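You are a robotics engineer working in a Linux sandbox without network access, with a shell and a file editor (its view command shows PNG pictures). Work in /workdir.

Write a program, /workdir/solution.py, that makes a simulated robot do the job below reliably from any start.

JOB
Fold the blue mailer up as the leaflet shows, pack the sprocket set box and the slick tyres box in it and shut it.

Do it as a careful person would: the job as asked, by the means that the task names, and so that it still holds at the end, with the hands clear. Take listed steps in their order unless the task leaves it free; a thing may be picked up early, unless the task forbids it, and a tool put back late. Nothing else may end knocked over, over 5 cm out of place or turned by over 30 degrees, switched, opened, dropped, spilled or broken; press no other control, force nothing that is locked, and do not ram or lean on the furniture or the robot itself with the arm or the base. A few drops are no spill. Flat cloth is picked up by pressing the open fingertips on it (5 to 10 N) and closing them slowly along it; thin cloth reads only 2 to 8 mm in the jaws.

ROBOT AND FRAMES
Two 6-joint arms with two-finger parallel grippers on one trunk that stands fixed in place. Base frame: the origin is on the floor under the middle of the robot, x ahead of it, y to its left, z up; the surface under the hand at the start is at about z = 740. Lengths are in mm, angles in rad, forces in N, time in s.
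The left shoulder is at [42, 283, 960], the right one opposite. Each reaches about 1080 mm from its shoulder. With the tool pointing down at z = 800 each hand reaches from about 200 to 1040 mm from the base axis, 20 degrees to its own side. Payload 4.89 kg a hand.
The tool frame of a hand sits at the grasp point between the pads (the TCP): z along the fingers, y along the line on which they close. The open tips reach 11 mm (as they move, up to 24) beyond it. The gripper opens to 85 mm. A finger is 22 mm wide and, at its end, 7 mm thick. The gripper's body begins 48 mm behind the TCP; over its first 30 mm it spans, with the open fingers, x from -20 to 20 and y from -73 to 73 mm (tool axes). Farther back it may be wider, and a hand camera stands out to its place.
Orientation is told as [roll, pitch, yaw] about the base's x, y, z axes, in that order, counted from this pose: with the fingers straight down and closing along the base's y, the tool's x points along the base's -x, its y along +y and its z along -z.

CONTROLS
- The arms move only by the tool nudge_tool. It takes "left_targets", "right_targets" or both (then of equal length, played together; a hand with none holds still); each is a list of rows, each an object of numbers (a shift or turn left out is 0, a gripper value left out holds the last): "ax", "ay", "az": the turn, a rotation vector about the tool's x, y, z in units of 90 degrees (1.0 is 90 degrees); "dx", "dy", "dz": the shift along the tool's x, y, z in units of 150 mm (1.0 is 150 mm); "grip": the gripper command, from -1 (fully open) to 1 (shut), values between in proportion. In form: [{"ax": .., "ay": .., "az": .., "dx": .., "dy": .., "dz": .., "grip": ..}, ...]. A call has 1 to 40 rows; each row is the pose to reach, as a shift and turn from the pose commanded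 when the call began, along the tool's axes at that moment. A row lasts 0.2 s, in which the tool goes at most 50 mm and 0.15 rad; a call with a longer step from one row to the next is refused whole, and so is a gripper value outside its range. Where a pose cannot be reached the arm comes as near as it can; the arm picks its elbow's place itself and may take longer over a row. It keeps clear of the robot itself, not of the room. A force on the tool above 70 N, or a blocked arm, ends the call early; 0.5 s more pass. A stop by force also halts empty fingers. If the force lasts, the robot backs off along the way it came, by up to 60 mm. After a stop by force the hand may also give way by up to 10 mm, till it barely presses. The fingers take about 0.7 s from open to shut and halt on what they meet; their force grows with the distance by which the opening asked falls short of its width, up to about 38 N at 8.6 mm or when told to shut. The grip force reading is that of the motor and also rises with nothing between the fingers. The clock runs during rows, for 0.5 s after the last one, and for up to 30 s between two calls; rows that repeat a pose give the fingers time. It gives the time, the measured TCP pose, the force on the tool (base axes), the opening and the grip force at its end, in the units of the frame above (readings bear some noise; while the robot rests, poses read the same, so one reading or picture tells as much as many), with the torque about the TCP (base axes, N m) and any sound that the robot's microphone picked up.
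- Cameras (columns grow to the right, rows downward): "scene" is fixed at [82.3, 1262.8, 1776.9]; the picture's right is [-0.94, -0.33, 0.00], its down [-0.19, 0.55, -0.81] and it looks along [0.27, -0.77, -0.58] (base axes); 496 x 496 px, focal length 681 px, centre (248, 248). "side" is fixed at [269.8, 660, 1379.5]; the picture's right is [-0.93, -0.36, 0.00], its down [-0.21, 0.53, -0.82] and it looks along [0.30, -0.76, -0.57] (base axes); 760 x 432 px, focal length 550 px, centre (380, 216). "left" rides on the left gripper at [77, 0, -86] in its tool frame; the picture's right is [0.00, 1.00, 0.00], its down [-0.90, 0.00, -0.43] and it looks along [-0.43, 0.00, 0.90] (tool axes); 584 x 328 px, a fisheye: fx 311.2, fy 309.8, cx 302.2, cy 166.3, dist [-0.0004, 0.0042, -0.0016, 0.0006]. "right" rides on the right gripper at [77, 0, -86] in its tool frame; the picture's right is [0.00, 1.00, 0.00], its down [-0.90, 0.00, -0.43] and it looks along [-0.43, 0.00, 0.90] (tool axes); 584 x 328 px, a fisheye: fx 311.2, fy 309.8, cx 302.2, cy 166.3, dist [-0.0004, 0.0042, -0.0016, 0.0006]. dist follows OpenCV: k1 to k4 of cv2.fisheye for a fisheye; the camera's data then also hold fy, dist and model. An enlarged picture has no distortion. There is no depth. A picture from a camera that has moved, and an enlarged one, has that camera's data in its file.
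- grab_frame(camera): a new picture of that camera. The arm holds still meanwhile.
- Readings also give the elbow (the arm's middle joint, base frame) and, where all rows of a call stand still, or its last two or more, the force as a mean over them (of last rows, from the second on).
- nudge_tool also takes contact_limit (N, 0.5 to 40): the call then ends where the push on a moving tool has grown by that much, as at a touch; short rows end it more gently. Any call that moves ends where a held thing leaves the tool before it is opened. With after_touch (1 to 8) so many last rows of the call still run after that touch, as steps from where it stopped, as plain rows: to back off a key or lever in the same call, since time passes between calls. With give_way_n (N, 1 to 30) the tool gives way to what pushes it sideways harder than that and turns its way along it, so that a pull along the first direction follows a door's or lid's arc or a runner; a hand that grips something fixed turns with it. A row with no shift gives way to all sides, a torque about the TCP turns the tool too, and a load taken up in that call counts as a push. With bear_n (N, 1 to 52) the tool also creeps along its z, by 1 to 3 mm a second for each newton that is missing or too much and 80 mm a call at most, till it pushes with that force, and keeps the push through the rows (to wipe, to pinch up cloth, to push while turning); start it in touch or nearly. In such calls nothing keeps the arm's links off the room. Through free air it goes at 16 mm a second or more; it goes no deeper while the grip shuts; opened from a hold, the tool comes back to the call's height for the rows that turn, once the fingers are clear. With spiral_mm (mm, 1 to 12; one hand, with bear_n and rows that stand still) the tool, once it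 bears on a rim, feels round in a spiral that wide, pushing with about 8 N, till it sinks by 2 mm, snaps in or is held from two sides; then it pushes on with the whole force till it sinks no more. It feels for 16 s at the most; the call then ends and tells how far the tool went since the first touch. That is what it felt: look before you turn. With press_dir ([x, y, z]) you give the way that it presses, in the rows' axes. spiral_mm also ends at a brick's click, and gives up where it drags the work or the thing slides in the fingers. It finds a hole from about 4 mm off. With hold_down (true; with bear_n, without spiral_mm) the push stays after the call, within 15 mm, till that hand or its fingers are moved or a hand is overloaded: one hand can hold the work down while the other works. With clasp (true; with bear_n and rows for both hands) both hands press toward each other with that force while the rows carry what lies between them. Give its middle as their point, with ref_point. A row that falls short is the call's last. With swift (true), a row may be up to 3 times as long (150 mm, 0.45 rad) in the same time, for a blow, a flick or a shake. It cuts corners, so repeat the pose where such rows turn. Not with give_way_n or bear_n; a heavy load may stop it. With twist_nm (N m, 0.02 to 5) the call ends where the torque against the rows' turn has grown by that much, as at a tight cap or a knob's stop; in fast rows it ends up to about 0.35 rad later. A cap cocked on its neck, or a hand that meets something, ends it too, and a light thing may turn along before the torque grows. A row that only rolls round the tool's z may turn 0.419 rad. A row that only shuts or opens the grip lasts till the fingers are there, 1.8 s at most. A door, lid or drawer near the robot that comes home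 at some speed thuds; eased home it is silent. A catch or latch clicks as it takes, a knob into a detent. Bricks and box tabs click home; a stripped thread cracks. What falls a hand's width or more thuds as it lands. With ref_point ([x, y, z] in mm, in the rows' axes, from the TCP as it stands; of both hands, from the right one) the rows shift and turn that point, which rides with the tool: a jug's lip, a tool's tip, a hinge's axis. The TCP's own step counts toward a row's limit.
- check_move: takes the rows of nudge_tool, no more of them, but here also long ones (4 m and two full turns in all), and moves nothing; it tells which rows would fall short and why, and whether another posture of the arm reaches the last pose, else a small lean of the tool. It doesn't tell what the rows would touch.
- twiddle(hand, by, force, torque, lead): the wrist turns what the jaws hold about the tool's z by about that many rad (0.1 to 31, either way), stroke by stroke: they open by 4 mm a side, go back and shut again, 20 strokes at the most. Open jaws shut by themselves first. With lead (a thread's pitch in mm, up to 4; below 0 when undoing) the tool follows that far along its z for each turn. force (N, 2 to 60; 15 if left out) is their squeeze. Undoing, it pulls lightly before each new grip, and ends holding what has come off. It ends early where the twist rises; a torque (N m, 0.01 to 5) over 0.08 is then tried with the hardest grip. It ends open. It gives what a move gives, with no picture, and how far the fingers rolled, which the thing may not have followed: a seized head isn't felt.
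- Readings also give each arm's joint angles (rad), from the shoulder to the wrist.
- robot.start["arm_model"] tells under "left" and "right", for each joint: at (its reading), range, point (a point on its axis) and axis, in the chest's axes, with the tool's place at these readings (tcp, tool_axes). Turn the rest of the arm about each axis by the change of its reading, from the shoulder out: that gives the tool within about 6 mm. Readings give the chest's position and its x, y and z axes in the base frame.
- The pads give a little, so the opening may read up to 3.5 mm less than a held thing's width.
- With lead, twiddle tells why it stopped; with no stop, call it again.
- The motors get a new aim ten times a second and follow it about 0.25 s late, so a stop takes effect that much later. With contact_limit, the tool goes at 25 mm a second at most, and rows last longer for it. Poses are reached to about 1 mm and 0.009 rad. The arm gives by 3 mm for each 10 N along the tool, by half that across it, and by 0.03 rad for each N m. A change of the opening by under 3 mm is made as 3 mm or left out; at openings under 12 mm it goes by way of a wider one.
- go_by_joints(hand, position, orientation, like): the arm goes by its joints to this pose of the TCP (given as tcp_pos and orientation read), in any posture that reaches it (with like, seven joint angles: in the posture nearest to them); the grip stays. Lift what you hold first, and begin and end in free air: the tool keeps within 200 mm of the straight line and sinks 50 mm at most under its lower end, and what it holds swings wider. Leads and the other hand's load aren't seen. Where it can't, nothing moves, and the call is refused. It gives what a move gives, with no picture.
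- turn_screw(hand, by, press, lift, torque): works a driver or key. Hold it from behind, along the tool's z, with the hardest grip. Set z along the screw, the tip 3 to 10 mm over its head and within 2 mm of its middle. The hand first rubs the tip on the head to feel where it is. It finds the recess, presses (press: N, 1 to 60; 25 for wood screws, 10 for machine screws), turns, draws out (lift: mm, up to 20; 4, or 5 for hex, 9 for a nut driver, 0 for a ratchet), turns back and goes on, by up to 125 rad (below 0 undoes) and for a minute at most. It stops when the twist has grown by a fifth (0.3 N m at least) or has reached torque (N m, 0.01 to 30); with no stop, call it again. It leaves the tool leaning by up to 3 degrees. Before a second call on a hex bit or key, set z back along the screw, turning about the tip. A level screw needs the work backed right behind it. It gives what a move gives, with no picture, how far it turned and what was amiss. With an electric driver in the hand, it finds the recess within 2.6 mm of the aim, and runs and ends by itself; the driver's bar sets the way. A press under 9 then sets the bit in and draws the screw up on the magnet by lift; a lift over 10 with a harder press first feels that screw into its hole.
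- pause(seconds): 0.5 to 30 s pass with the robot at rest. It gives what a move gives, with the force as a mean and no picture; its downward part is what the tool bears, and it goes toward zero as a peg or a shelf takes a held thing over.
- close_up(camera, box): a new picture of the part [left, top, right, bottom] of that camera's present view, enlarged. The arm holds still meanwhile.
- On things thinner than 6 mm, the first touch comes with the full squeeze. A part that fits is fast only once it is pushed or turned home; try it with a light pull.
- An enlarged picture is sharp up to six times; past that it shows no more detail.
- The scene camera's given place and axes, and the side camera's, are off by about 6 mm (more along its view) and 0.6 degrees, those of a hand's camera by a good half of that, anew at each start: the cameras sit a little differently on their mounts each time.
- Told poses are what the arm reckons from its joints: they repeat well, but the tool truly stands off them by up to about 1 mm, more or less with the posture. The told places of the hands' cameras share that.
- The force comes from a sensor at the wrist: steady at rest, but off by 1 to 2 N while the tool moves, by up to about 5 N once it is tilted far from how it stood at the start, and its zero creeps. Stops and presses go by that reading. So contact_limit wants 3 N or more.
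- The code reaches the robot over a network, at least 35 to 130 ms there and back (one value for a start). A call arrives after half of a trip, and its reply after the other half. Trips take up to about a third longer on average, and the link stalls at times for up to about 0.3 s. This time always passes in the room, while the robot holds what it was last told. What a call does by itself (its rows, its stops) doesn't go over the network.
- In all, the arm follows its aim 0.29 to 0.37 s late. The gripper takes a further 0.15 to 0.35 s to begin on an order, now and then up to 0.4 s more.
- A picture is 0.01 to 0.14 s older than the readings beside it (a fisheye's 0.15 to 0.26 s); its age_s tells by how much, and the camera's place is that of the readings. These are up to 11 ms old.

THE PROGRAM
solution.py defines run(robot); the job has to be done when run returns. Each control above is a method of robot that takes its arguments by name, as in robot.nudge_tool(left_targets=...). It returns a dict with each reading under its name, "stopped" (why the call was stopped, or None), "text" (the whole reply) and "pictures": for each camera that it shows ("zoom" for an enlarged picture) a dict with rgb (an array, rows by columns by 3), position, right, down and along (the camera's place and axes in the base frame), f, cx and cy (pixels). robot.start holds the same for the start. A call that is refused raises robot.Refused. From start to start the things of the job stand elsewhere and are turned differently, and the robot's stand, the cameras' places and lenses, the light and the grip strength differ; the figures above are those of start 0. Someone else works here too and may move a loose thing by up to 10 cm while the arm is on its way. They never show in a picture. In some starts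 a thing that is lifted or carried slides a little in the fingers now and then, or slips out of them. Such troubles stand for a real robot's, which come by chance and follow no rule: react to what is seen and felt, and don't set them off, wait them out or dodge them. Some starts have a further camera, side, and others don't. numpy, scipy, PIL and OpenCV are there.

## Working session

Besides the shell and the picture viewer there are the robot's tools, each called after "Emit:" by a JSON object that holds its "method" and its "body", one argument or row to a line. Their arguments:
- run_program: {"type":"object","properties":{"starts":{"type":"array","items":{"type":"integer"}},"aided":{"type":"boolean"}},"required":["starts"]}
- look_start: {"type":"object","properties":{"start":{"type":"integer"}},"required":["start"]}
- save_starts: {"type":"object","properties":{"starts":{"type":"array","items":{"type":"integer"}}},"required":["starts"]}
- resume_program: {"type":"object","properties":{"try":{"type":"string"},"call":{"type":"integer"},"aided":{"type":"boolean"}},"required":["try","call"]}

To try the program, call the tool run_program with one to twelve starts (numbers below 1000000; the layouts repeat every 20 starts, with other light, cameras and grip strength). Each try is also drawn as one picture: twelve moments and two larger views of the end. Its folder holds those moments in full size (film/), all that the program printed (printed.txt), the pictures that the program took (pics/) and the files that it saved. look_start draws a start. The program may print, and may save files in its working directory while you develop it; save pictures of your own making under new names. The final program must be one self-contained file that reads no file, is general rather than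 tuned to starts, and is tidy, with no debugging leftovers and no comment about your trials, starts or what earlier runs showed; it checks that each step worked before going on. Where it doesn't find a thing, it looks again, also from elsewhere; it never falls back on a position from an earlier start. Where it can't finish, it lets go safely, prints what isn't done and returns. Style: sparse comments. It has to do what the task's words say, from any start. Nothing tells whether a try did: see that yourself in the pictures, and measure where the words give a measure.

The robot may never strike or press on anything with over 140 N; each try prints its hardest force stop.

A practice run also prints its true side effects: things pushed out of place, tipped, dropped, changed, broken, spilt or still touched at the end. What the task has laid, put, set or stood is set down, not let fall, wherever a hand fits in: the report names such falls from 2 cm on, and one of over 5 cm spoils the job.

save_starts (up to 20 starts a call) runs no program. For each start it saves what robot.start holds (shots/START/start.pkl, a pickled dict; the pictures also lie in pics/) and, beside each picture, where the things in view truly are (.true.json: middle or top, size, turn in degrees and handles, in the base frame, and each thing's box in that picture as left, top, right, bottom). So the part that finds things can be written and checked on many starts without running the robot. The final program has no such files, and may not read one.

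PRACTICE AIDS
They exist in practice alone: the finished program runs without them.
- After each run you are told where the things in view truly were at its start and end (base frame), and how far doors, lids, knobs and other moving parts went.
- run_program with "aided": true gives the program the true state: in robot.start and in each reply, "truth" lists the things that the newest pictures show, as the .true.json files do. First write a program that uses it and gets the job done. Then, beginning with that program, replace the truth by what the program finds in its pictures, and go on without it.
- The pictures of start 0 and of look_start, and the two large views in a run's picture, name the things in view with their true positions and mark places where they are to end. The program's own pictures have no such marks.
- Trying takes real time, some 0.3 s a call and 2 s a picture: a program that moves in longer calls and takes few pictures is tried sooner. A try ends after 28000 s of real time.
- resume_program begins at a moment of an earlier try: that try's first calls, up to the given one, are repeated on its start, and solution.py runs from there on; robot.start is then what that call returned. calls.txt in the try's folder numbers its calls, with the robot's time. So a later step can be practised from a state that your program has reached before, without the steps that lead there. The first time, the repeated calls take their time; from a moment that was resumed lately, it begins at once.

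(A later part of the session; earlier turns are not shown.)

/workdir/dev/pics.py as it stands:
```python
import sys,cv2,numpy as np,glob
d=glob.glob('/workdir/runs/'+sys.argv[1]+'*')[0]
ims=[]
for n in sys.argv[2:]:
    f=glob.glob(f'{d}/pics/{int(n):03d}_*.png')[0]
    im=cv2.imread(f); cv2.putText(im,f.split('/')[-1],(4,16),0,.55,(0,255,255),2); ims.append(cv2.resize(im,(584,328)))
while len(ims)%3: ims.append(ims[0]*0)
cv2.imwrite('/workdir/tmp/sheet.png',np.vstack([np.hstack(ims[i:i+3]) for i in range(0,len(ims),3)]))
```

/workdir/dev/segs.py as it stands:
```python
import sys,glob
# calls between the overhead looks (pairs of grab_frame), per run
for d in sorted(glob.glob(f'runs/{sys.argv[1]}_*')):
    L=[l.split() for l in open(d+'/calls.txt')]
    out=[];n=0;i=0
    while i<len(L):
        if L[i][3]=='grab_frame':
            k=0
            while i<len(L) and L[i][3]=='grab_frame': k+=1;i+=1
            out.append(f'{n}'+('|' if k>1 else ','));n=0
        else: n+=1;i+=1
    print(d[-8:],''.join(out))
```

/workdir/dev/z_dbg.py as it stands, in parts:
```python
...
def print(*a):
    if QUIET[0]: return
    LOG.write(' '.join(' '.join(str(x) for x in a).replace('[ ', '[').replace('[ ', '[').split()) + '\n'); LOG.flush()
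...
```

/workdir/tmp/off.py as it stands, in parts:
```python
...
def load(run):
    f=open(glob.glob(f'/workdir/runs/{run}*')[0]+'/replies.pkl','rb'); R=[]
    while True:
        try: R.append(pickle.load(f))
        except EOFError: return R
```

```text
truly, at the end (base frame, mm): blue mailer middle [631.0, 6.0, 741.0], turned -91.0 degrees; sprocket set box middle [638.0, -31.0, 752.0], turned 179.0 degrees; blue mailer inside top [635.0, 6.0, 743.0], turned -91.0 degrees; slick tyres box middle [639.0, 40.0, 752.0], turned 0.0 degrees; blue mailer right wall top middle [630.0, -75.0, 804.0], turned to 93.4 degrees (shut 90.0, open 0.0); blue mailer left wall top middle [633.0, 86.0, 804.0], turned to 93.7 degrees (shut 90.0, open 0.0); blue mailer right back ear middle [659.0, -75.0, 771.0], turned to 89.5 degrees (shut 90.0, open 0.0); blue mailer left back ear middle [661.0, 85.0, 771.0], turned to 89.9 degrees (shut 90.0, open 0.0); blue mailer right outer wall middle [630.0, -78.0, 773.0], turned to 89.6 degrees (shut 90.0, open 0.0); blue mailer left outer wall middle [633.0, 89.0, 773.0], turned to 89.6 degrees (shut 90.0, open 0.0); blue mailer right lid wing middle [632.0, -64.0, 779.0], turned to 95.5 degrees (shut 90.0, open 0.0); blue mailer left lid wing middle [634.0, 76.0, 779.0], turned to 94.1 degrees (shut 90.0, open 0.0); blue mailer right inner wall middle [630.0, -71.0, 773.0], turned to 85.9 degrees (shut 90.0, open 0.0); blue mailer left inner wall middle [632.0, 82.0, 773.0], turned to 85.7 degrees (shut 90.0, open 0.0); blue mailer left front ear middle [603.0, 86.0, 772.0], turned to 89.6 degrees (shut 90.0, open 0.0); blue mailer right front ear middle [601.0, -74.0, 772.0], turned to 89.4 degrees (shut 90.0, open 0.0)
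truly, parts that move: blue mailer left front ear turns from 90 (shut) to 0 (open) degrees: -0 at the start, -38.6 to 156.6 on the way, 89.6 at the end; blue mailer front wall turns from 90 (shut) to 0 (open) degrees: 0 at the start, 0 to 149.6 on the way, 89.2 at the end; blue mailer right lid wing turns from 90 (shut) to 0 (open) degrees: 0 at the start, -0.1 to 163.5 on the way, 95.5 at the end; blue mailer right inner wall turns from 90 (shut) to 0 (open) degrees: -0 at the start, -0 to 110 on the way, 85.9 at the end; blue mailer right back ear turns from 90 (shut) to 0 (open) degrees: 0 at the start, -19.8 to 151.8 on the way, 89.5 at the end; blue mailer right wall top turns from 90 (shut) to 0 (open) degrees: -0 at the start, -0 to 98.6 on the way, 93.4 at the end; blue mailer right outer wall turns from 90 (shut) to 0 (open) degrees: -0 at the start, -0 to 90.4 on the way, 89.6 at the end; blue mailer left outer wall turns from 90 (shut) to 0 (open) degrees: -0 at the start, -0.1 to 90.4 on the way, 89.6 at the end
Packing the slick tyres box: stopped in row 6 (right hand): the held thing left the tool; the commanded pose is now the measured one
The mailer is folded, packed and shut.

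start 52157: the program ran to its end; ended at 572 s after 258 calls; force stops 0; side effects: none; picture: runs/045_start52157/film.png
truly, at the start (base frame, mm): blue mailer middle [445.0, -4.0, 741.0], turned 29.0 degrees; sprocket set box middle [534.0, 258.0, 749.0], turned 166.0 degrees; blue mailer inside top [443.0, -1.0, 743.0], turned 29.0 degrees; slick tyres box middle [531.0, -262.0, 749.0], turned 33.0 degrees; blue mailer right back ear middle [496.0, 117.0, 741.0], turned to 0.0 degrees (shut 90.0, open 0.0); blue mailer right lid wing middle [450.0, 186.0, 741.0], turned to 0.0 degrees (shut 90.0, open 0.0); blue mailer right wall top middle [577.0, 68.0, 741.0], turned to -0.0 degrees (shut 90.0, open 0.0); blue mailer right inner wall middle [606.0, 84.0, 741.0], turned to -0.0 degrees (shut 90.0, open 0.0); blue mailer right outer wall middle [546.0, 51.0, 741.0], turned to -0.0 degrees (shut 90.0, open 0.0); blue mailer back wall middle [405.0, 69.0, 741.0], turned to -0.0 degrees (shut 90.0, open 0.0); blue mailer lid middle [366.0, 140.0, 741.0], turned to -0.0 degrees (shut 90.0, open 0.0); blue mailer right front ear middle [574.0, -26.0, 741.0], turned to -0.0 degrees (shut 90.0, open 0.0); blue mailer tuck flap middle [329.0, 208.0, 741.0], turned to -0.0 degrees (shut 90.0, open 0.0); mailer leaflet middle [835.0, 94.0, 873.0], turned -78.0 degrees; blue mailer front wall middle [485.0, -77.0, 741.0], turned to 0.0 degrees (shut 90.0, open 0.0); blue mailer left lid wing middle [283.0, 94.0, 741.0], turned to 0.0 degrees (shut 90.0, open 0.0)
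truly, at the end (base frame, mm): blue mailer middle [423.0, -4.0, 741.0], turned -88.0 degrees; sprocket set box middle [434.0, -40.0, 752.0], turned -177.0 degrees; blue mailer inside top [427.0, -4.0, 743.0], turned -88.0 degrees; slick tyres box middle [429.0, 30.0, 752.0], turned 3.0 degrees; blue mailer right wall top middle [426.0, -84.0, 804.0], turned to 93.8 degrees (shut 90.0, open 0.0); blue mailer left wall top middle [421.0, 77.0, 804.0], turned to 93.7 degrees (shut 90.0, open 0.0); blue mailer left back ear middle [449.0, 77.0, 771.0], turned to 89.5 degrees (shut 90.0, open 0.0); blue mailer right outer wall middle [426.0, -87.0, 773.0], turned to 89.6 degrees (shut 90.0, open 0.0); blue mailer right back ear middle [454.0, -83.0, 771.0], turned to 89.5 degrees (shut 90.0, open 0.0); blue mailer left outer wall middle [421.0, 80.0, 773.0], turned to 89.6 degrees (shut 90.0, open 0.0); blue mailer left lid wing middle [422.0, 67.0, 779.0], turned to 92.8 degrees (shut 90.0, open 0.0); blue mailer right lid wing middle [427.0, -74.0, 779.0], turned to 94.4 degrees (shut 90.0, open 0.0); blue mailer right inner wall middle [426.0, -80.0, 773.0], turned to 85.5 degrees (shut 90.0, open 0.0); blue mailer left inner wall middle [421.0, 73.0, 773.0], turned to 85.6 degrees (shut 90.0, open 0.0); blue mailer right front ear middle [396.0, -85.0, 772.0], turned to 89.5 degrees (shut 90.0, open 0.0); blue mailer left front ear middle [391.0, 76.0, 772.0], turned to 89.4 degrees (shut 90.0, open 0.0)
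truly, parts that move: blue mailer right back ear turns from 90 (shut) to 0 (open) degrees: 0 at the start, -17.9 to 158.1 on the way, 89.5 at the end; blue mailer right lid wing turns from 90 (shut) to 0 (open) degrees: 0 at the start, -0.1 to 162.6 on the way, 94.4 at the end; blue mailer right wall top turns from 90 (shut) to 0 (open) degrees: -0 at the start, -1.7 to 97.7 on the way, 93.8 at the end; blue mailer right inner wall turns from 90 (shut) to 0 (open) degrees: -0 at the start, -0 to 108.6 on the way, 85.5 at the end; blue mailer right outer wall turns from 90 (shut) to 0 (open) degrees: -0 at the start, -0.1 to 90.5 on the way, 89.6 at the end; blue mailer back wall turns from 90 (shut) to 0 (open) degrees: -0 at the start, -0 to 144.4 on the way, 89.4 at the end; blue mailer lid turns from 90 (shut) to 0 (open) degrees: -0 at the start, -5 to 91.5 on the way, 91.4 at the end; blue mailer right front ear turns from 90 (shut) to 0 (open) degrees: -0 at the start, -51 to 158.8 on the way, 89.5 at the end
The mailer is folded, packed and shut.
```

```bash
cd /workdir; python3 dev/segs.py 045; for r in 51016 51137 51522 52034; do echo $r; ls runs/045_start$r/pics | grep png | tr '\n' ' ' | sed 's/.png//g' | tail -c 520; echo; done
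```

```text
art51016 1|1|1|2|15|1,8|1,29|1,15|1,15|1,24|1,23|2,4,6|2,4,6|1,15|1,11|1,13|
art51137 1|1|1|2|15|2|15|1,8|1,29|1,15|1,15|1,23|1,23|2,4,3|2,4,6|2,4,6|1,15|1,11|1,13|
art51258 1|1|1|2|15|1,8|1,29|1,15|1,15|1,23|1,24|2,4,6|2,4,6|1,15|1,11|1,13|
art51379 1|1|1|2|15|1,8|1,29|1,15|1,15|1,23|1,23|2,4,6|2,4,6|1,15|1,11|1,13|
art51401 1|1|2|15|1,8|1,29|1,15|1,15|1,23|1,23|2,4,6|2,4,6|1,15|1,11|1,13|
art51522 1|1|1|2|15|1,8|1,29|1,15|1,15|1,24|1,25|2,4,6|2,6|2,4,6|1,15|1,11|1,13|
art51643 1|1|1|2|15|1,8|1,29|1,15|1,15|1,23|1,23|2,4,6|1|1|2,4,6|1,15|1,11|1,13|
art51765 1|1|1|2|15|1,8|1,29|1,15|1,15|1,23|1,23|2,4,6|2,4,6|1,15|1,11|1,13|
art51885 1|1|1|2|15|1,8|1,29|1,15|1,15|1,24|1,23|2,4,6|2,4,6|1,15|1,11|1,13|
art51911 1|1|1|2|15|1,8|1,29|1,15|1,15|1,23|1,23|2,4,6|2,4,6|1,15|1,11|1,13|
art52034 1|1|1|2|15|1,8|1,29|1,15|1,15|1,23|1,23|2,4,6|2,6|2,4,6|1,15|1,11|1,13|
art52157 1|1|1|2|15|1,8|1,29|1,15|1,15|1,23|1,25|1|1|2,4,6|2,4,6|1,15|1,11|1,13|
51016
000_left 000_right 000_scene 000_side 002_left 003_right 005_left 007_right 009_left 010_right 014_left 015_right 037_left 038_right 041_left 053_left 054_right 057_left 096_left 097_right 100_left 120_left 121_right 123_right 142_left 143_right 146_right 174_left 175_right 177_left 204_left 205_right 208_left 214_right 221_left 222_right 226_right 231_left 239_left 240_right 242_right 259_left 260_right 263_left 276_left 277_right 279_left 294_left 295_right 
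51137
00_scene 000_side 002_left 003_right 005_left 006_right 009_left 010_right 014_left 015_right 037_left 038_right 042_left 043_right 065_left 066_right 069_left 081_left 082_right 084_left 122_left 123_right 125_left 144_left 145_right 148_right 166_left 167_right 169_right 196_left 197_right 200_left 226_left 227_right 230_left 236_right 240_left 241_right 244_left 249_right 257_left 258_right 261_right 266_left 274_left 275_right 277_right 294_left 295_right 298_left 311_left 312_right 314_left 329_left 330_right 
51522
000_left 000_right 000_scene 000_side 002_left 003_right 005_left 006_right 009_left 010_right 014_left 015_right 038_left 039_right 041_right 053_left 054_right 057_right 096_left 097_right 099_right 119_left 120_right 122_left 141_left 142_right 145_left 173_left 174_right 176_right 205_left 206_right 209_left 215_right 222_left 223_right 227_right 234_left 235_right 238_right 244_left 251_left 252_right 255_left 272_left 273_right 275_right 288_left 289_right 291_right 306_left 307_right 
52034
000_left 000_right 000_scene 000_side 002_left 003_right 005_left 006_right 009_left 010_right 014_left 015_right 037_left 038_right 041_right 053_left 054_right 056_right 096_left 097_right 100_right 120_left 121_right 123_left 143_left 144_right 146_left 173_left 174_right 176_right 203_left 204_right 207_left 213_right 220_left 221_right 225_right 232_left 233_right 236_right 242_left 249_left 250_right 253_left 270_left 271_right 273_right 286_left 287_right 290_right 305_left 306_right 
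```

```bash
cd /workdir && python3 dev/pics.py 045_start51016 239 276 294 && cp tmp/sheet.png tmp/s1.png && python3 dev/pics.py 045_start51137 9 37 65 226 240 257 && cp tmp/sheet.png tmp/s2.png && python3 dev/pics.py 045_start51522 223 235 252 && python3 -c "
import cv2,numpy as np
cv2.imwrite('tmp/sheet.png',np.vstack([cv2.imread('tmp/s1.png'),cv2.imread('tmp/s2.png'),cv2.imread('tmp/sheet.png')]))"
```

```text
(no output)
```

View /workdir/tmp/sheet.png

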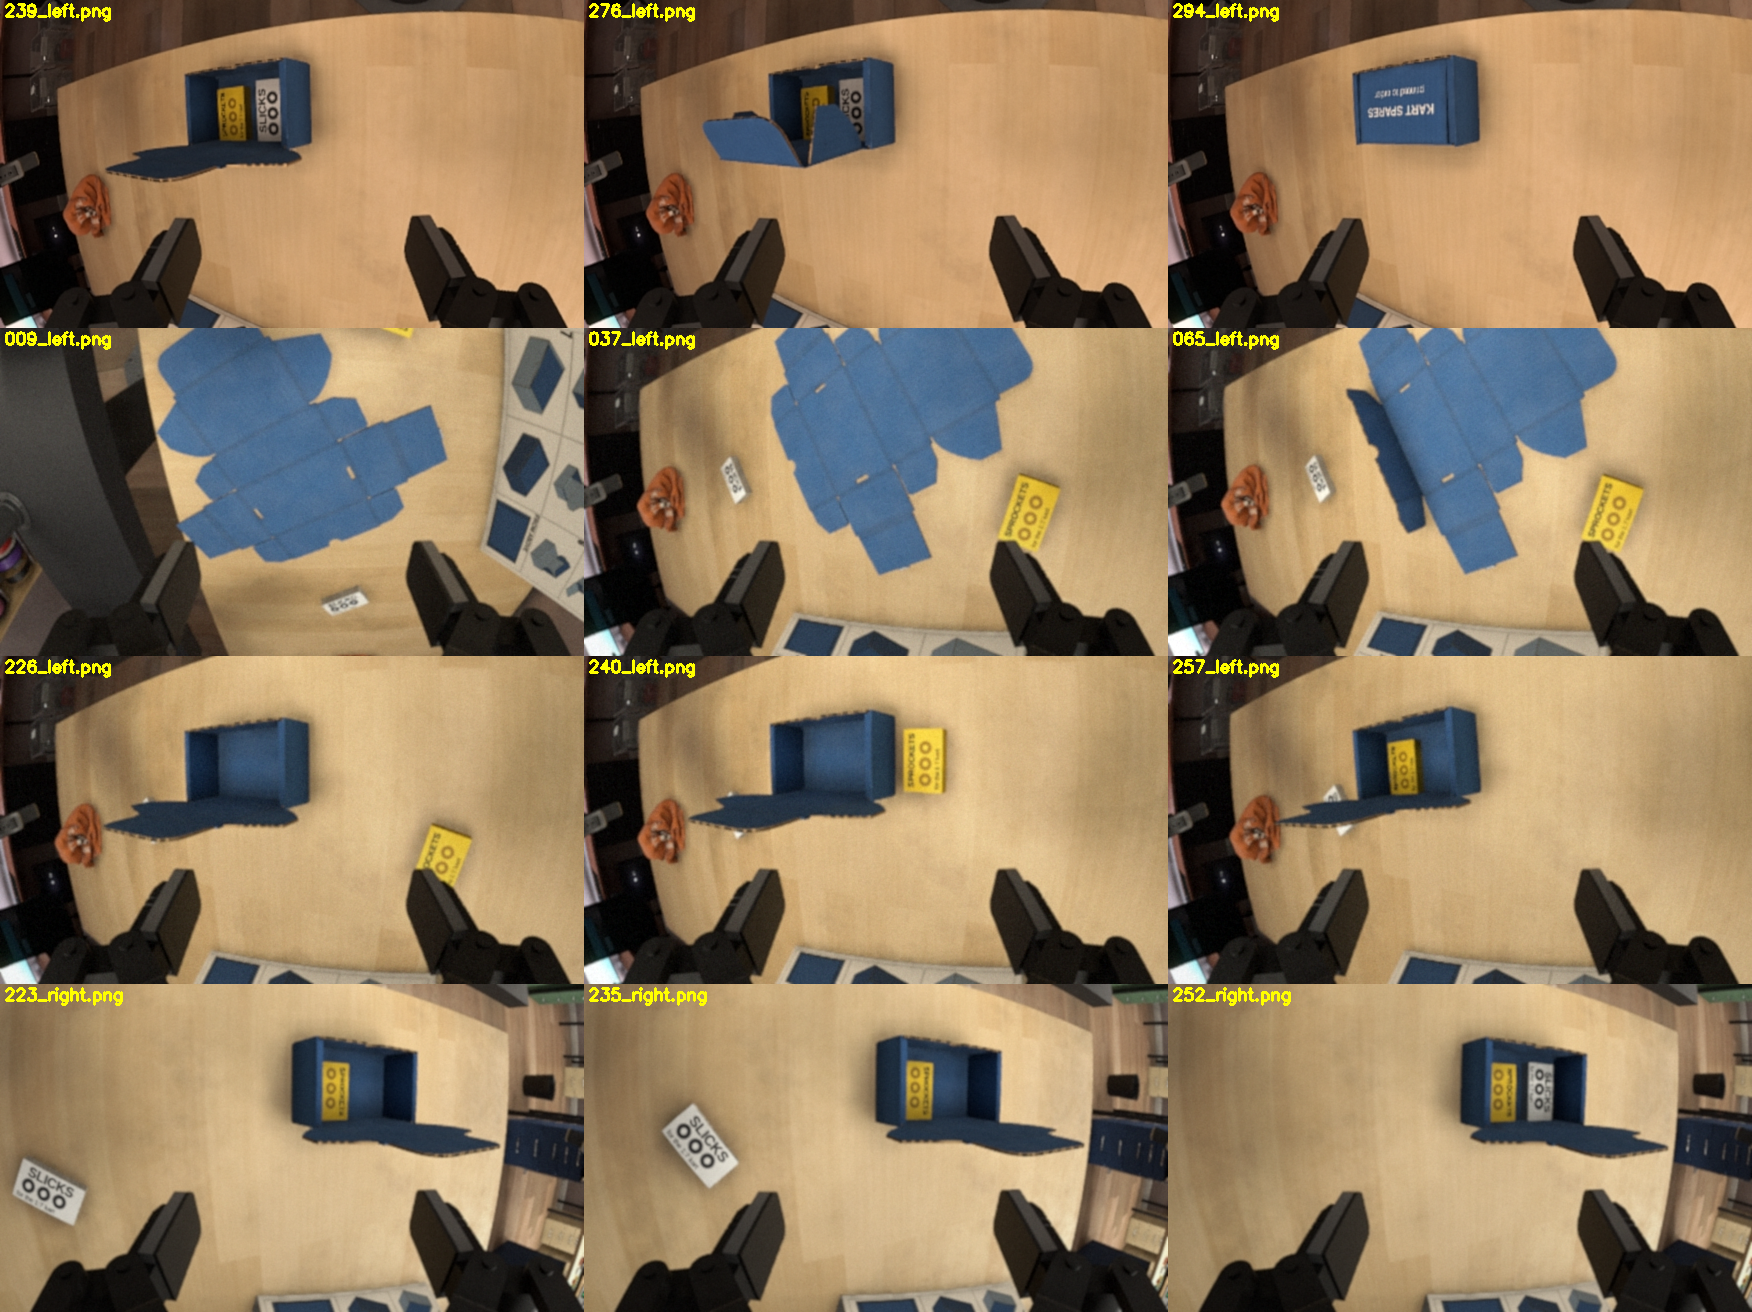

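```bash
cd /workdir && cat dev/inj.py; cat dev/z_dbg.py; cat dev/rs.sh; cat dev/sub.py; grep -n "def pick" -A75 dev/d_finish.py | grep -n "rep(\|boxerr\|seen(" ; grep -n "def pack_boxes" -A12 dev/f_job.py
```

```text
"""python3 dev/inj.py "{start: {tag:n : action}}" : debug build with injected faults (starts 0..19)"""
import sys,pickle,os
P={}
for i,p in eval(sys.argv[1]).items():
    s=pickle.load(open(f'/workdir/shots/{i}/start.pkl','rb')); P[round(float(s['left_tcp_pos'][0]+s['right_tcp_pos'][1]),1)]=p
open('/workdir/tmp/inj.py','w').write(open('/workdir/dev/y_inj.py').read().replace('%s',repr(P),1)); print(len(P)); os.system('/workdir/dev/b.sh tmp/inj.py')


import time, builtins, pickle
np.set_printoptions(precision=1, suppress=True, linewidth=200)
LOG = open('log.txt', 'w'); TRUTH = {}; NC = [0]; QUIET = [False]; LAST = {}; RESUME = None; STOP = None
def print(*a):
    if QUIET[0]: return
    LOG.write(' '.join(' '.join(str(x) for x in a).replace('[ ', '[').replace('[ ', '[').split()) + '\n'); LOG.flush()
def upd(r):
    for t in r.get('truth', []) or []: TRUTH[t['name'].replace('blue mailer ', '')] = t
ab = lambda k: ''.join(w[0] for w in k.split()).upper()
def ang():
    ks = ['front wall', 'back wall', 'lid', 'tuck flap'] + [a + ' ' + b for a in ('left', 'right') for b in ('front ear', 'back ear', 'outer wall', 'wall top', 'inner wall', 'lid wing')]
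    o = []
    for k in ks:
        if k in TRUTH and abs(TRUTH[k]['now'] - LAST.get(k, 0)) > 1.4: o.append(f"{ab(k)}{TRUTH[k]['now']:.0f}"); LAST[k] = TRUTH[k]['now']
    return ' '.join(o)
def rep(a, tag, *hs):
    m = TRUTH.get('blue mailer'); t = f"{tag} #{NC[0]} t{a.read['time_s']:.0f}"
    for h in hs: t += f" {h[0].upper()}{a.at(h)} F{(np.array(a.read[h + "_ft_force"]) @ a.axes).round().astype(int)}" + (f" g{a.gap(h):.1f}" if a.gap(h) > 1 else '')
    if m: t += f" M{((np.array(m['centre']) - a.origin) @ a.axes).round().astype(int)} {(m['yaw'] - a.pose[2] + 180) % 360 - 180:.0f} {m['tilt']} " + ang()
    print(t)
def seen(a, fits, best):
    area, share, pose, angles = fits[best]; m = TRUTH.get('blue mailer')
    t = f"  see {best} {area:.0f} {share:.2f} {[round(f[0] - area) for f in fits if f is not fits[best]] or ''} {pose}"
    if m: t += f" err{vec(*(pose[:2] - m['centre'][:2]), (pose[2] - m['yaw'] + 180) % 360 - 180)}"
    print(t, *[f"{ab(k)}{angles[k]:.0f}" + (f"/{TRUTH[k]['now']:.0f}" if k in TRUTH else '') for k in ('front wall', 'back wall', 'lid', 'tuck flap') if k in angles])
def boxerr(a, name):
    p, m = a.boxes[name], TRUTH.get(name)
    print('  box', p, f"err{vec(*(p[:2] - m['centre'][:2]), (p[2] - m['yaw'] + 90) % 180 - 90)}" if m else '')
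class Halt(BaseException): pass
class Proxy:
    def __init__(s, robot):
        s.r, s.old, s.n = robot, [], 0
        if RESUME:
            with open(f'/workdir/runs/{RESUME[0]}/replies.pkl', 'rb') as f: s.old = [pickle.load(f) for _ in range(RESUME[1] + 1)]
        s.start = s.old[0] if s.old else robot.start; s.Refused = robot.Refused
        s.f = open('replies.pkl', 'wb'); pickle.dump(s.start, s.f); upd(s.start)
    def __getattr__(s, name):
        def f(**k):
            if STOP and s.n >= STOP: raise Halt()
            s.n += 1; NC[0] = s.n; QUIET[0] = s.n < len(s.old) - 1
            r = s.old[s.n] if s.n < len(s.old) else getattr(s.r, name)(**k)
            pickle.dump(r, s.f); s.f.flush(); upd(r)
            x = [l for l in r['text'].split('\n') if not l.startswith(('stops so far', 'time_s', 'left_', 'right_', 'chest', 'left joints', 'right joints')) and 'as much as was asked' not in l and l.strip()]
            if x and name not in ('close_up', 'grab_frame'): print('   !', s.n, str(x)[:90])
            return r
        return f
_run = run
def run(robot):
    try: _run(Proxy(robot))
    except Halt: pass
#!/bin/bash
# dev/rs.sh FOLDER CALL [STOP] : debug build that replays FOLDER up to CALL (and halts at STOP)
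cd /workdir; dev/b.sh; sed -i "s/RESUME = None; STOP = None/RESUME = ('$1', $2); STOP = ${3:-None}/" solution.py; grep -c "RESUME = ('" solution.py
def sub(f,a,b):
    f='/workdir/dev/'+f; s=open(f).read(); assert s.count(a)==1,(f,a,s.count(a)); open(f,'w').write(s.replace(a,b))
def between(f,a,b,new):
    f='/workdir/dev/'+f; s=open(f).read(); i=s.index(a); j=s.index(b,i) if b else len(s); open(f,'w').write(s[:i]+new+s[j:])
16:98-        score, pose = fit_box(a.views(a.pictures(h), known), name, known, 120); rep(a, f'box{score:.2f}', h)
19:101-        a.boxes[name] = pose; boxerr(a, name)
25:107-    a.go(h, (None, None, grip(width - 9)), dwell=1); rep(a, 'grip', h)
32:114-    a.go(h, (tip - W * 5,), step=5, contact_limit=4, carrying=True); rep(a, 'set', h)
59:141-    a.go(h, (vec(s * 165, -8, z + 78), R), (place + W * 74, tilt @ R), step=30, carrying=True); rep(a, 'over', h)
63:145-        a.go(h, (tip,), (tip + V * 8,), step=4, carrying=True); rep(a, 'slid', h)
206:def pack_boxes(a):
207-    for name, k in zip(BOXES, (1, -1)):
208-        def is_packed():
209-            a.find_box(name, True)
210-            return a.holds(a.boxes[name])
211-        if not is_packed():
212-            a.step(f'Packing the {name}', lambda: pack(a, name, k), done=is_packed)
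213-
214-
215-def close_lid(a):
216-    s = a.side
217-    states = [{hand(-s) + ' wing': wing, 'tuck flap': flap} for wing in (93, 0) for flap in (61, 0)]
218-    a.step(f'Folding the {hand(-s)} wing and the tuck flap', lambda: wing_and_flap(a, -s), states)
```

```bash
cd /workdir && cat dev/y_inj.py; ls runs | grep -E "^04[12]"; ls -la runs/042_start5/ runs/041_start4 | head -30; grep -nE "^(over|grip|set|slid|box|  box|  see|INJ|inj)" runs/042_start5/log.txt | tail -22 | cut -c1-170
```

```text
PLANS = %s
INJ = {}; CNT = {}
def slip(a):
    for h in HANDS:
        if a.gap(h) > 1.5 and a.grip[h] > grip(a.gap(h) - 1.5):
            g = a.grip[h]
            try: _move(a, {h: [(None, None, grip(min(85, a.gap(h) + (26 if a.gap(h) < 20 else 9))))]}, dwell=1.4)
            except Trouble: pass
            if a.gap(h) > 50 and a.at(h)[2] > 50: _move(a, {h: [(None, None, g)]}, dwell=1)
            a.grip[h] = min(a.grip[h], grip(a.gap(h)))
def fire(a, tag):
    CNT[tag] = CNT.get(tag, 0) + 1; what = INJ.get(f'{tag}:{CNT[tag]}')
    if what is None: return
    print('INJECT', tag, what)
    if what == 'slip': slip(a)
    if isinstance(what, tuple): a.set_frame(a.pose + what); return
    raise Trouble('injected')
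_rep = rep
def rep(a, tag, *hs): _rep(a, tag, *hs); fire(a, tag)
_move = Arms.move
def move(a, ways, **o):
    if o.get('carrying') and any(a.gap(h) > 30 for h in ways):
        CNT['box'] = CNT.get('box', 0) + 1; f = INJ.get(f"box:{CNT['box']}")
        if f:
            rows = a.rows(ways, o['step'], .13); _move(a, {h: r[:round(len(r) * f)] for h, r in rows.items()}, **o); print('INJECT box slip', *[a.at(h) for h in ways]); slip(a); raise Trouble('injected')
    elif o.get('carrying'):
        CNT['carry'] = CNT.get('carry', 0) + 1
        if f"carry:{CNT['carry']}" in INJ:
            _move(a, {h: w[:(len(w) + 1) // 2] for h, w in ways.items()}, **o); print('INJECT carry slip'); slip(a); raise Trouble('injected')
    return _move(a, ways, **o)
Arms.move = move
_confirm = Job.confirm
def confirm(a, *h): _confirm(a, *h); fire(a, 'confirm')
Job.confirm = confirm
_room = room
def room(p):
    if 'room' in INJ and CNT.get('pinch', 0) == 1 and np.abs(p[:, 0]).mean() < 400 and p[:, 1].mean() < 100 and CNT.get('set', 0) < 2: return -20
    return _room(p)
_run2 = run
def run(robot):
    INJ.update(PLANS.get(round(robot.start['left_tcp_pos'][0] + robot.start['right_tcp_pos'][1], 1), {})); print('PLAN', INJ)
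    _run2(robot)
041_start1
041_start2
041_start3
041_start4
041_start6
041_start7
041_start8
042_start11
042_start3
042_start5
042_start8
042_start9
runs/041_start4:
total 40444
drwxr-xr-x   4 agent agent     4096 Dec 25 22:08 .
drwxr-xr-x 119 agent agent     4096 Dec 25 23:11 ..
-rw-r--r--   1 agent agent     7514 Jan  1  1970 calls.txt
drwxr-xr-x   2 agent agent     4096 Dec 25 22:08 film
-rw-r--r--   1 agent agent  1241135 Jan  1  1970 film.png
-rw-r--r--   1 agent agent    14722 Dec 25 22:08 log.txt
drwxr-xr-x   2 agent agent     4096 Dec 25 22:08 pics
-rw-r--r--   1 agent agent        0 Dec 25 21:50 printed.txt
-rw-r--r--   1 agent agent 40067616 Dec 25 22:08 replies.pkl
-rw-r--r--   1 agent agent    52213 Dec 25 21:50 solution.py

runs/042_start5/:
total 33920
drwxr-xr-x   4 agent agent     4096 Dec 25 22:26 .
drwxr-xr-x 119 agent agent     4096 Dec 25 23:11 ..
-rw-r--r--   1 agent agent     6335 Jan  1  1970 calls.txt
drwxr-xr-x   2 agent agent     4096 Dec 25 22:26 film
-rw-r--r--   1 agent agent  1122740 Jan  1  1970 film.png
-rw-r--r--   1 agent agent    12488 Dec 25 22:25 log.txt
drwxr-xr-x   2 agent agent     4096 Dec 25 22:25 pics
-rw-r--r--   1 agent agent        0 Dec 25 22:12 printed.txt
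-rw-r--r--   1 agent agent 33506665 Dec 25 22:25 replies.pkl
-rw-r--r--   1 agent agent    53218 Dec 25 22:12 solution.py
104:box [639.2 384.3 -44. ] err[3.2 2.3 -1. ]
106:box [628.7 -326.2 13.5] err[2.7 -1.2 0.5]
125:box [638.4 385. -43.5] err[2.4 3. -0.5]
127:box0.90 #191 t424 L[-393.3 99.2 58.2] F[-1 1 0] g75.5 M[0 -2 1] 1 0
128:box [638.4 380.5 -45. ] err[2.4 -1.5 -2. ]
129:grip #194 t430 L[-389.2 99.6 3.2] F[-1 -1 0] g49.6 M[0 -2 1] 1 0
130:INJECT box slip [-335.4 72.4 17.8]
134:box [612.7 332.7 -35. ] err[2.7 2.7 1. ]
136:box0.90 #203 t444 L[-339. 73.9 58. ] F[-1 0 0] g77.2 M[1 -2 1] 1 0
137:box [612.7 328.2 -35. ] err[2.7 -1.8 1. ]
138:grip #206 t450 L[-334.5 74.5 2.5] F[-2 1 0] g49.3 M[1 -2 1] 1 0
140:over #209 t455 L[33. -7.5 86.6] F[-2 0 0] g49.3 M[1 -2 1] 1 0
141:INJECT box slip [31.9 -7.3 61.6]
145:box [527.7 -20.2 -179.5] err[1.7 12.8 -1.5]
147:box [627.7 -326.7 15. ] err[1.7 -1.7 2. ]
149:box0.89 #219 t471 R[329.9 92.8 58.6] F[0 0 0] g72.4 M[1 -2 1] 1 0
150:box [630.7 -323.7 13.5] err[4.7 1.3 0.5]
151:grip #222 t477 R[326.7 95.5 4.4] F[0 -1 1] g45.2 M[1 -2 1] 1 0
153:over #225 t482 R[-34.4 -9.2 86.3] F[0 0 -1] g45.2 M[1 -2 1] 1 0
154:set #226 t486 R[-33.9 -8.4 12.8] F[-1 -1 1] g45.2 M[1 -2 1] 1 0
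155:slid #227 t488 R[-33.9 -0.5 14.1] F[0 -1 0] g45.2 M[1 -1 1] -0 0
158:box [532.8 41.7 0. ] err[-0.2 6.7 0. ]
```

```bash
cd /workdir && grep -nE "PLAN|INJECT|^(over|grip|set|slid|box |Pack|Shut|Stop)" runs/041_start4/log.txt | tail -22 | cut -c1-150; python3 - <<'E'
import pickle,numpy as np
for run in ('041_start4','042_start5'):
    R=[];f=open(f'runs/{run}/replies.pkl','rb')
    try:
        while 1: R.append(pickle.load(f))
    except EOFError: pass
    last={}
    for i,r in enumerate(R):
        T={t['name']:t for t in r.get('truth',[]) or []}
        if 'blue mailer' not in T or i<170: continue
        m=T['blue mailer']; a=np.radians(m['yaw']); A=np.array([[np.cos(a),-np.sin(a),0],[np.sin(a),np.cos(a),0],[0,0,1]])
        for n in ('sprocket set box','slick tyres box'):
            if n in T:
                p=(np.array(T[n]['centre'])-m['centre'])@A
                if np.abs(p-last.get(n,0)).max()>3: print(run,i,n[:5],p.round(),round((T[n]['yaw']-m['yaw'])%180-90),T[n].get('tilt')); last[n]=p
E
```

```text
68:box [644. 291.7 -50.5] err[1. 3.7 -1.5]
78:box [645.2 291.6 -49. ] err[2.2 3.6 0. ]
85:INJECT tip slip
89:box [644.4 292.1 -50.5] err[1.4 4.1 -1.5]
109:box [645. 290.9 -49. ] err[2. 2.9 0. ]
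129:box [644.4 290.8 -50.5] err[1.4 2.8 -1.5]
132:box [642.9 287.8 -49.5] err[-0.1 -0.2 -0.5]
133:grip #197 t442 L[-258.6 139.6 3.4] F[0 0 0] g49.3 M[1 -2 1] -0 0
135:over #200 t448 L[32.5 -7.9 85.9] F[0 0 0] g49.3 M[1 -2 1] -0 0
136:set #201 t452 L[32.4 -7.3 12.1] F[0 0 0] g49.3 M[1 -2 1] -0 0
137:INJECT carry slip
138:Packing the sprocket set box: injected
141:box [528.6 6. -172.8] err[0.6 15. 2.2]
143:box [682.6 -246.5 -30. ] err[0.6 -3.5 -3. ]
146:box [684.1 -243.5 -26. ] err[2.1 -0.5 1. ]
147:grip #214 t474 R[275.2 126.8 4. ] F[-1 0 0] g45.6 M[1 -1 1] 0 0
149:over #217 t479 R[-35. -8.3 87. ] F[0 -1 0] g45.6 M[1 -1 1] 0 0
150:set #218 t483 R[-34.5 -7.7 12.7] F[0 0 1] g45.6 M[1 -1 1] 0 0
151:slid #219 t484 R[-34.2 -0.1 14.5] F[-1 -1 -1] g45.6 M[1 1 1] -1 0
154:box [525.7 63.7 -175.3] err[-0.3 5.7 -1.3]
160:INJECT wing x
211:Stopped: Shutting the lid did not work. Not done: shutting the mailer.
041_start4 170 sproc [-252.  146.    7.] -53 0
041_start4 170 slick [280. 148.   7.] -31 0
041_start4 171 sproc [-257.  141.  -22.] -52 0
041_start4 171 slick [275. 152. -22.] -30 0
041_start4 173 sproc [-255.  142.    7.] -52 0
041_start4 173 slick [277. 153.   7.] -30 0
041_start4 174 sproc [-252.  146.    7.] -53 0
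041_start4 174 slick [280. 148.   7.] -31 0
041_start4 179 sproc [-252.  141.    7.] -52 0
041_start4 179 slick [280. 153.   7.] -30 0
041_start4 187 sproc [-251.  146.    8.] -54 0
041_start4 187 slick [281. 139.   8.] -32 0
041_start4 198 sproc [-176.    4.   23.] 0 0
041_start4 200 sproc [29.  4. 91.] 0 15
041_start4 201 sproc [30.  5. 17.] 0 15
041_start4 203 sproc [31.  5. 11.] -1 0
041_start4 204 slick [279. 134.   8.] -33 0
041_start4 215 slick [174.   1.  23.] -1 0
041_start4 217 slick [-35.   3.  91.] -2 15
041_start4 218 slick [-34.   3.  16.] -2 15
041_start4 219 slick [-33.   8.  18.] -1 15
041_start4 220 sproc [35.  5. 11.] 0 0
041_start4 220 slick [-36.   7.  11.] 1 0
041_start4 237 sproc [ -4. -11.  11.] 0 0
041_start4 237 slick [-52.  -3.  11.] 0 0
042_start5 170 sproc [-381.  124.    6.] -44 0
042_start5 170 slick [326. 101.   6.] 12 0
042_start5 171 sproc [-383.  118.    6.] -43 0
042_start5 171 slick [324. 108.   6.] 13 0
042_start5 176 sproc [-382.  124.    8.] -44 0
042_start5 176 slick [325. 101.   8.] 12 0
042_start5 184 sproc [-382.  112.    8.] -43 0
042_start5 195 sproc [-330.   87.   23.] -33 0
042_start5 196 sproc [-330.   86.    8.] -36 0
042_start5 207 sproc [-176.    4.   23.] -1 0
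042_start5 209 sproc [31.  2. 92.] -1 15
042_start5 210 sproc [30.  2. 67.] -1 15
042_start5 211 sproc [33.  2. 11.] 2 0
042_start5 223 slick [174.  -1.  23.] 0 0
042_start5 225 slick [-34.   1.  90.] 0 15
042_start5 226 slick [-34.   1.  16.] 0 15
042_start5 227 slick [-34.   7.  18.] 1 15
042_start5 228 slick [-35.   7.  11.] 1 0
```

```bash
cd /workdir && sed -n 155,185p runs/041_start4/log.txt | cut -c1-190; python3 - <<'E'
import pickle,numpy as np
R=[];f=open('runs/041_start4/replies.pkl','rb')
try:
    while 1: R.append(pickle.load(f))
except EOFError: pass
for i in range(219,240):
    r=R[i]; T={t['name']:t for t in r.get('truth',[]) or []}
    print(i,round(r.get('time_s',0)),[(n[:6],np.round(T[n]['centre']).astype(int).tolist(),T[n].get('tilt')) for n in ('blue mailer','sprocket set box','slick tyres box') if n in T], np.round(r.get('left_ft_force',0)),np.round(r.get('right_ft_force',0)))
E
```

```text
== Folding the right wing and the tuck flap #224 t490 M[1 -1 1] 0 0
see 0 45165 0.02 [522. 23.7 -86.2] err[0. 1.7 -1.2] FW90/89 BW89/89 L-0/-1 TF0/0
astride #227 t496 L[-53.7 54.4 122.3] F[0 0 1] g85.2 M[1 -1 1] 0 0
lid #229 t501 L[-54.6 54. 122.3] F[0 -1 1] g2.8 M[0 1 1] 0 0 BW89
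wing #233 t514 L[-55.1 54.1 122.3] F[-2 -1 6] g2.8 R[44.5 48. 98.1] F[3 -4 0] g14.3 M[-1 0 2] -1 0 RLW161
INJECT wing x
Folding the right wing and the tuck flap: injected
see 1 94312 0.03 [-18250, -29450, -10299] [560.9 -92.9 -95. ] err[1.9 0.1 0. ] FW89/90 BW90/90 L2/-0 TF-2/0
see 1 75244 0.04 [-26454, -36975, -8018] [559.8 -90.8 -95.3] err[0.8 2.2 -0.3] FW90/90 BW89/90 L2/-0 TF-1/0
== Folding the right wing and the tuck flap #243 t529 M[2 -1 1] 0 0 RLW96
see 0 24044 0.05 [560.1 -90.7 -96.1] err[1.1 2.3 -1.1] FW90/90 BW90/90 L-1/-0 TF2/0
astride #246 t535 L[-54.3 52. 121.4] F[1 0 1] g85.2 M[2 -1 1] 0 0
lid #248 t539 L[-53.7 54.2 122.3] F[1 0 1] g3.1 M[2 1 1] -1 0
flap #251 t551 L[-53.8 54.2 122.2] F[1 -1 8] g3.1 R[10.7 6.4 160.9] F[1 -2 3] M[1 0 2] -2 0 TF107
see 0 87216 0.03 [-24126, -2679, -30536] [563.8 -90.8 -95.8] err[1.8 2.2 0.2] FW90/90 BW90/90 L-0/-1 TF59/60
== Folding the left wing #257 t560 M[2 -2 1] -0 0 TF60
see 0 47392 0.03 [564.6 -92.6 -95.5] err[2.6 0.4 0.5] FW90/90 BW89/90 L2/-1 TF59/60
touch1.1 #261 t567 M[2 -2 1] -0 0
side #262 t568 R[87.9 -4.6 60.8] F[1 -4 22] g45.6 M[2 -2 2] -0 0
wing #265 t581 L[-45.4 48.5 97.4] F[0 -1 2] g14.9 R[88.4 -4.1 60.7] F[1 -3 22] g45.3 M[2 -1 2] -0 1 LLW158
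! 268 ['stopped in row 3 (right hand): the held thing left the tool; the commanded pose is now t
see 0 85612 0.03 [-2240] [564.7 -91.1 -95.8] err[1.7 1.9 0.2] FW90/90 BW90/89 L-2/-1 TF60/60
== Shutting the lid #272 t590 M[2 -2 1] -0 0 LLW92
see 0 45708 0.03 [565.3 -92.5 -95.6] err[2.3 0.5 0.4] FW90/90 BW89/89 L-0/-1 TF60/60
touch1.3 #276 t597 M[2 -2 1] -0 0
side #277 t598 R[87.4 -3.8 61.1] F[0 -2 21] g45.3 M[2 -2 2] -0 0
l50 #279 t606 L[-11.5 -9.4 104.2] F[1 -1 10] g43.7 R[87.6 -3.9 60.8] F[1 -2 23] g45.6 M[2 -2 1] -0 0 L44 TF122
l66 #280 t608 L[-9.1 -14.2 83.4] F[2 -1 9] g61.1 M[2 -2 1] -0 0 L61 TF112
l90 #282 t612 L[-7.9 -28.4 68.4] F[1 4 18] g75.3 R[87.6 -3.7 60.6] F[2 -3 21] g45.6 M[1 -2 1] -0 0 L78 TF100
home #283 t616 L[-8.6 -30.4 70.1] F[0 3 11] g74.1 R[87.6 -3.8 60.6] F[2 -3 21] g45.6 M[1 -2 1] -0 0
! 285 ['stopped in row 3 (right hand): the held thing left the tool; the commanded pose is now t
219 484 [('blue m', [522, 22, 741], 0), ('sprock', [529, -9, 752], 0), ('slick ', [527, 56, 759], 15)] [ 0. -1.  1.] [-1.  0. -1.]
220 486 [('blue m', [522, 22, 741], 0), ('sprock', [530, -12, 752], 0), ('slick ', [526, 58, 752], 0)] [ 0. -2.  1.] [-1.  0. -0.]
221 487 [('blue m', [522, 22, 741], 0), ('sprock', [530, -12, 752], 0), ('slick ', [526, 58, 752], 0)] [ 0. -2.  1.] [-1.  0. -1.]
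222 490 [('blue m', [522, 22, 741], 0), ('sprock', [530, -12, 752], 0), ('slick ', [526, 58, 752], 0)] [ 0. -1.  1.] [-1. -1.  0.]
223 0 [('blue m', [522, 22, 741], 0), ('sprock', [530, -12, 752], 0), ('slick ', [526, 58, 752], 0)] 0 0
224 0 [('blue m', [522, 22, 741], 0), ('sprock', [530, -12, 752], 0), ('slick ', [526, 58, 752], 0)] 0 0
225 494 [('blue m', [522, 22, 741], 0), ('sprock', [530, -12, 752], 0), ('slick ', [526, 58, 752], 0)] [-1. -0.  1.] [-1. -1.  0.]
226 0 [('blue m', [522, 22, 741], 0), ('sprock', [530, -12, 752], 0), ('slick ', [526, 58, 752], 0)] 0 0
227 496 [('blue m', [522, 22, 741], 0), ('sprock', [530, -12, 752], 0), ('slick ', [526, 58, 752], 0)] [-0. -0.  1.] [-1. -1.  0.]
228 498 [('blue m', [522, 22, 741], 0), ('sprock', [530, -12, 752], 0), ('slick ', [526, 58, 752], 0)] [-0. -0.  1.] [-2. -1.  0.]
229 501 [('blue m', [524, 23, 741], 0), ('sprock', [532, -11, 752], 0), ('slick ', [528, 59, 752], 0)] [-0. -0.  1.] [-1. -1.  0.]
230 502 [('blue m', [524, 23, 742], 0), ('sprock', [532, -11, 752], 0), ('slick ', [528, 59, 752], 0)] [-1. -0.  7.] [-1. -1.  0.]
231 505 [('blue m', [524, 23, 742], 0), ('sprock', [532, -11, 752], 0), ('slick ', [528, 59, 752], 0)] [-1. -0.  7.] [-3. -2. -0.]
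232 508 [('blue m', [523, 24, 742], 0), ('sprock', [530, -11, 752], 0), ('slick ', [528, 60, 752], 0)] [-1.  0.  6.] [-3. -3. -0.]
233 514 [('blue m', [523, 24, 742], 0), ('sprock', [532, -11, 752], 0), ('slick ', [528, 60, 752], 0)] [-1.  2.  6.] [-4. -3. -0.]
234 515 [('blue m', [524, 24, 742], 0), ('sprock', [532, -11, 752], 0), ('slick ', [528, 60, 752], 0)] [-1. -1.  2.] [-3. -2.  0.]
235 518 [('blue m', [524, 24, 741], 0), ('sprock', [532, -11, 752], 0), ('slick ', [528, 60, 752], 0)] [-0. -1.  1.] [-3. -2.  0.]
236 520 [('blue m', [524, 24, 741], 0), ('sprock', [532, -11, 752], 0), ('slick ', [529, 60, 752], 0)] [-0. -1.  1.] [-3. -1. -1.]
237 523 [('blue m', [559, -93, 741], 0), ('sprock', [548, -88, 752], 0), ('slick ', [561, -41, 752], 0)] [-0. -1.  1.] [-3. -1. -1.]
238 526 [('blue m', [559, -93, 741], 0), ('sprock', [548, -88, 752], 0), ('slick ', [561, -41, 752], 0)] [ 0. -2.  1.] [-1. -0.  0.]
239 0 [('blue m', [559, -93, 741], 0), ('sprock', [548, -88, 752], 0), ('slick ', [561, -41, 752], 0)] 0 0
```

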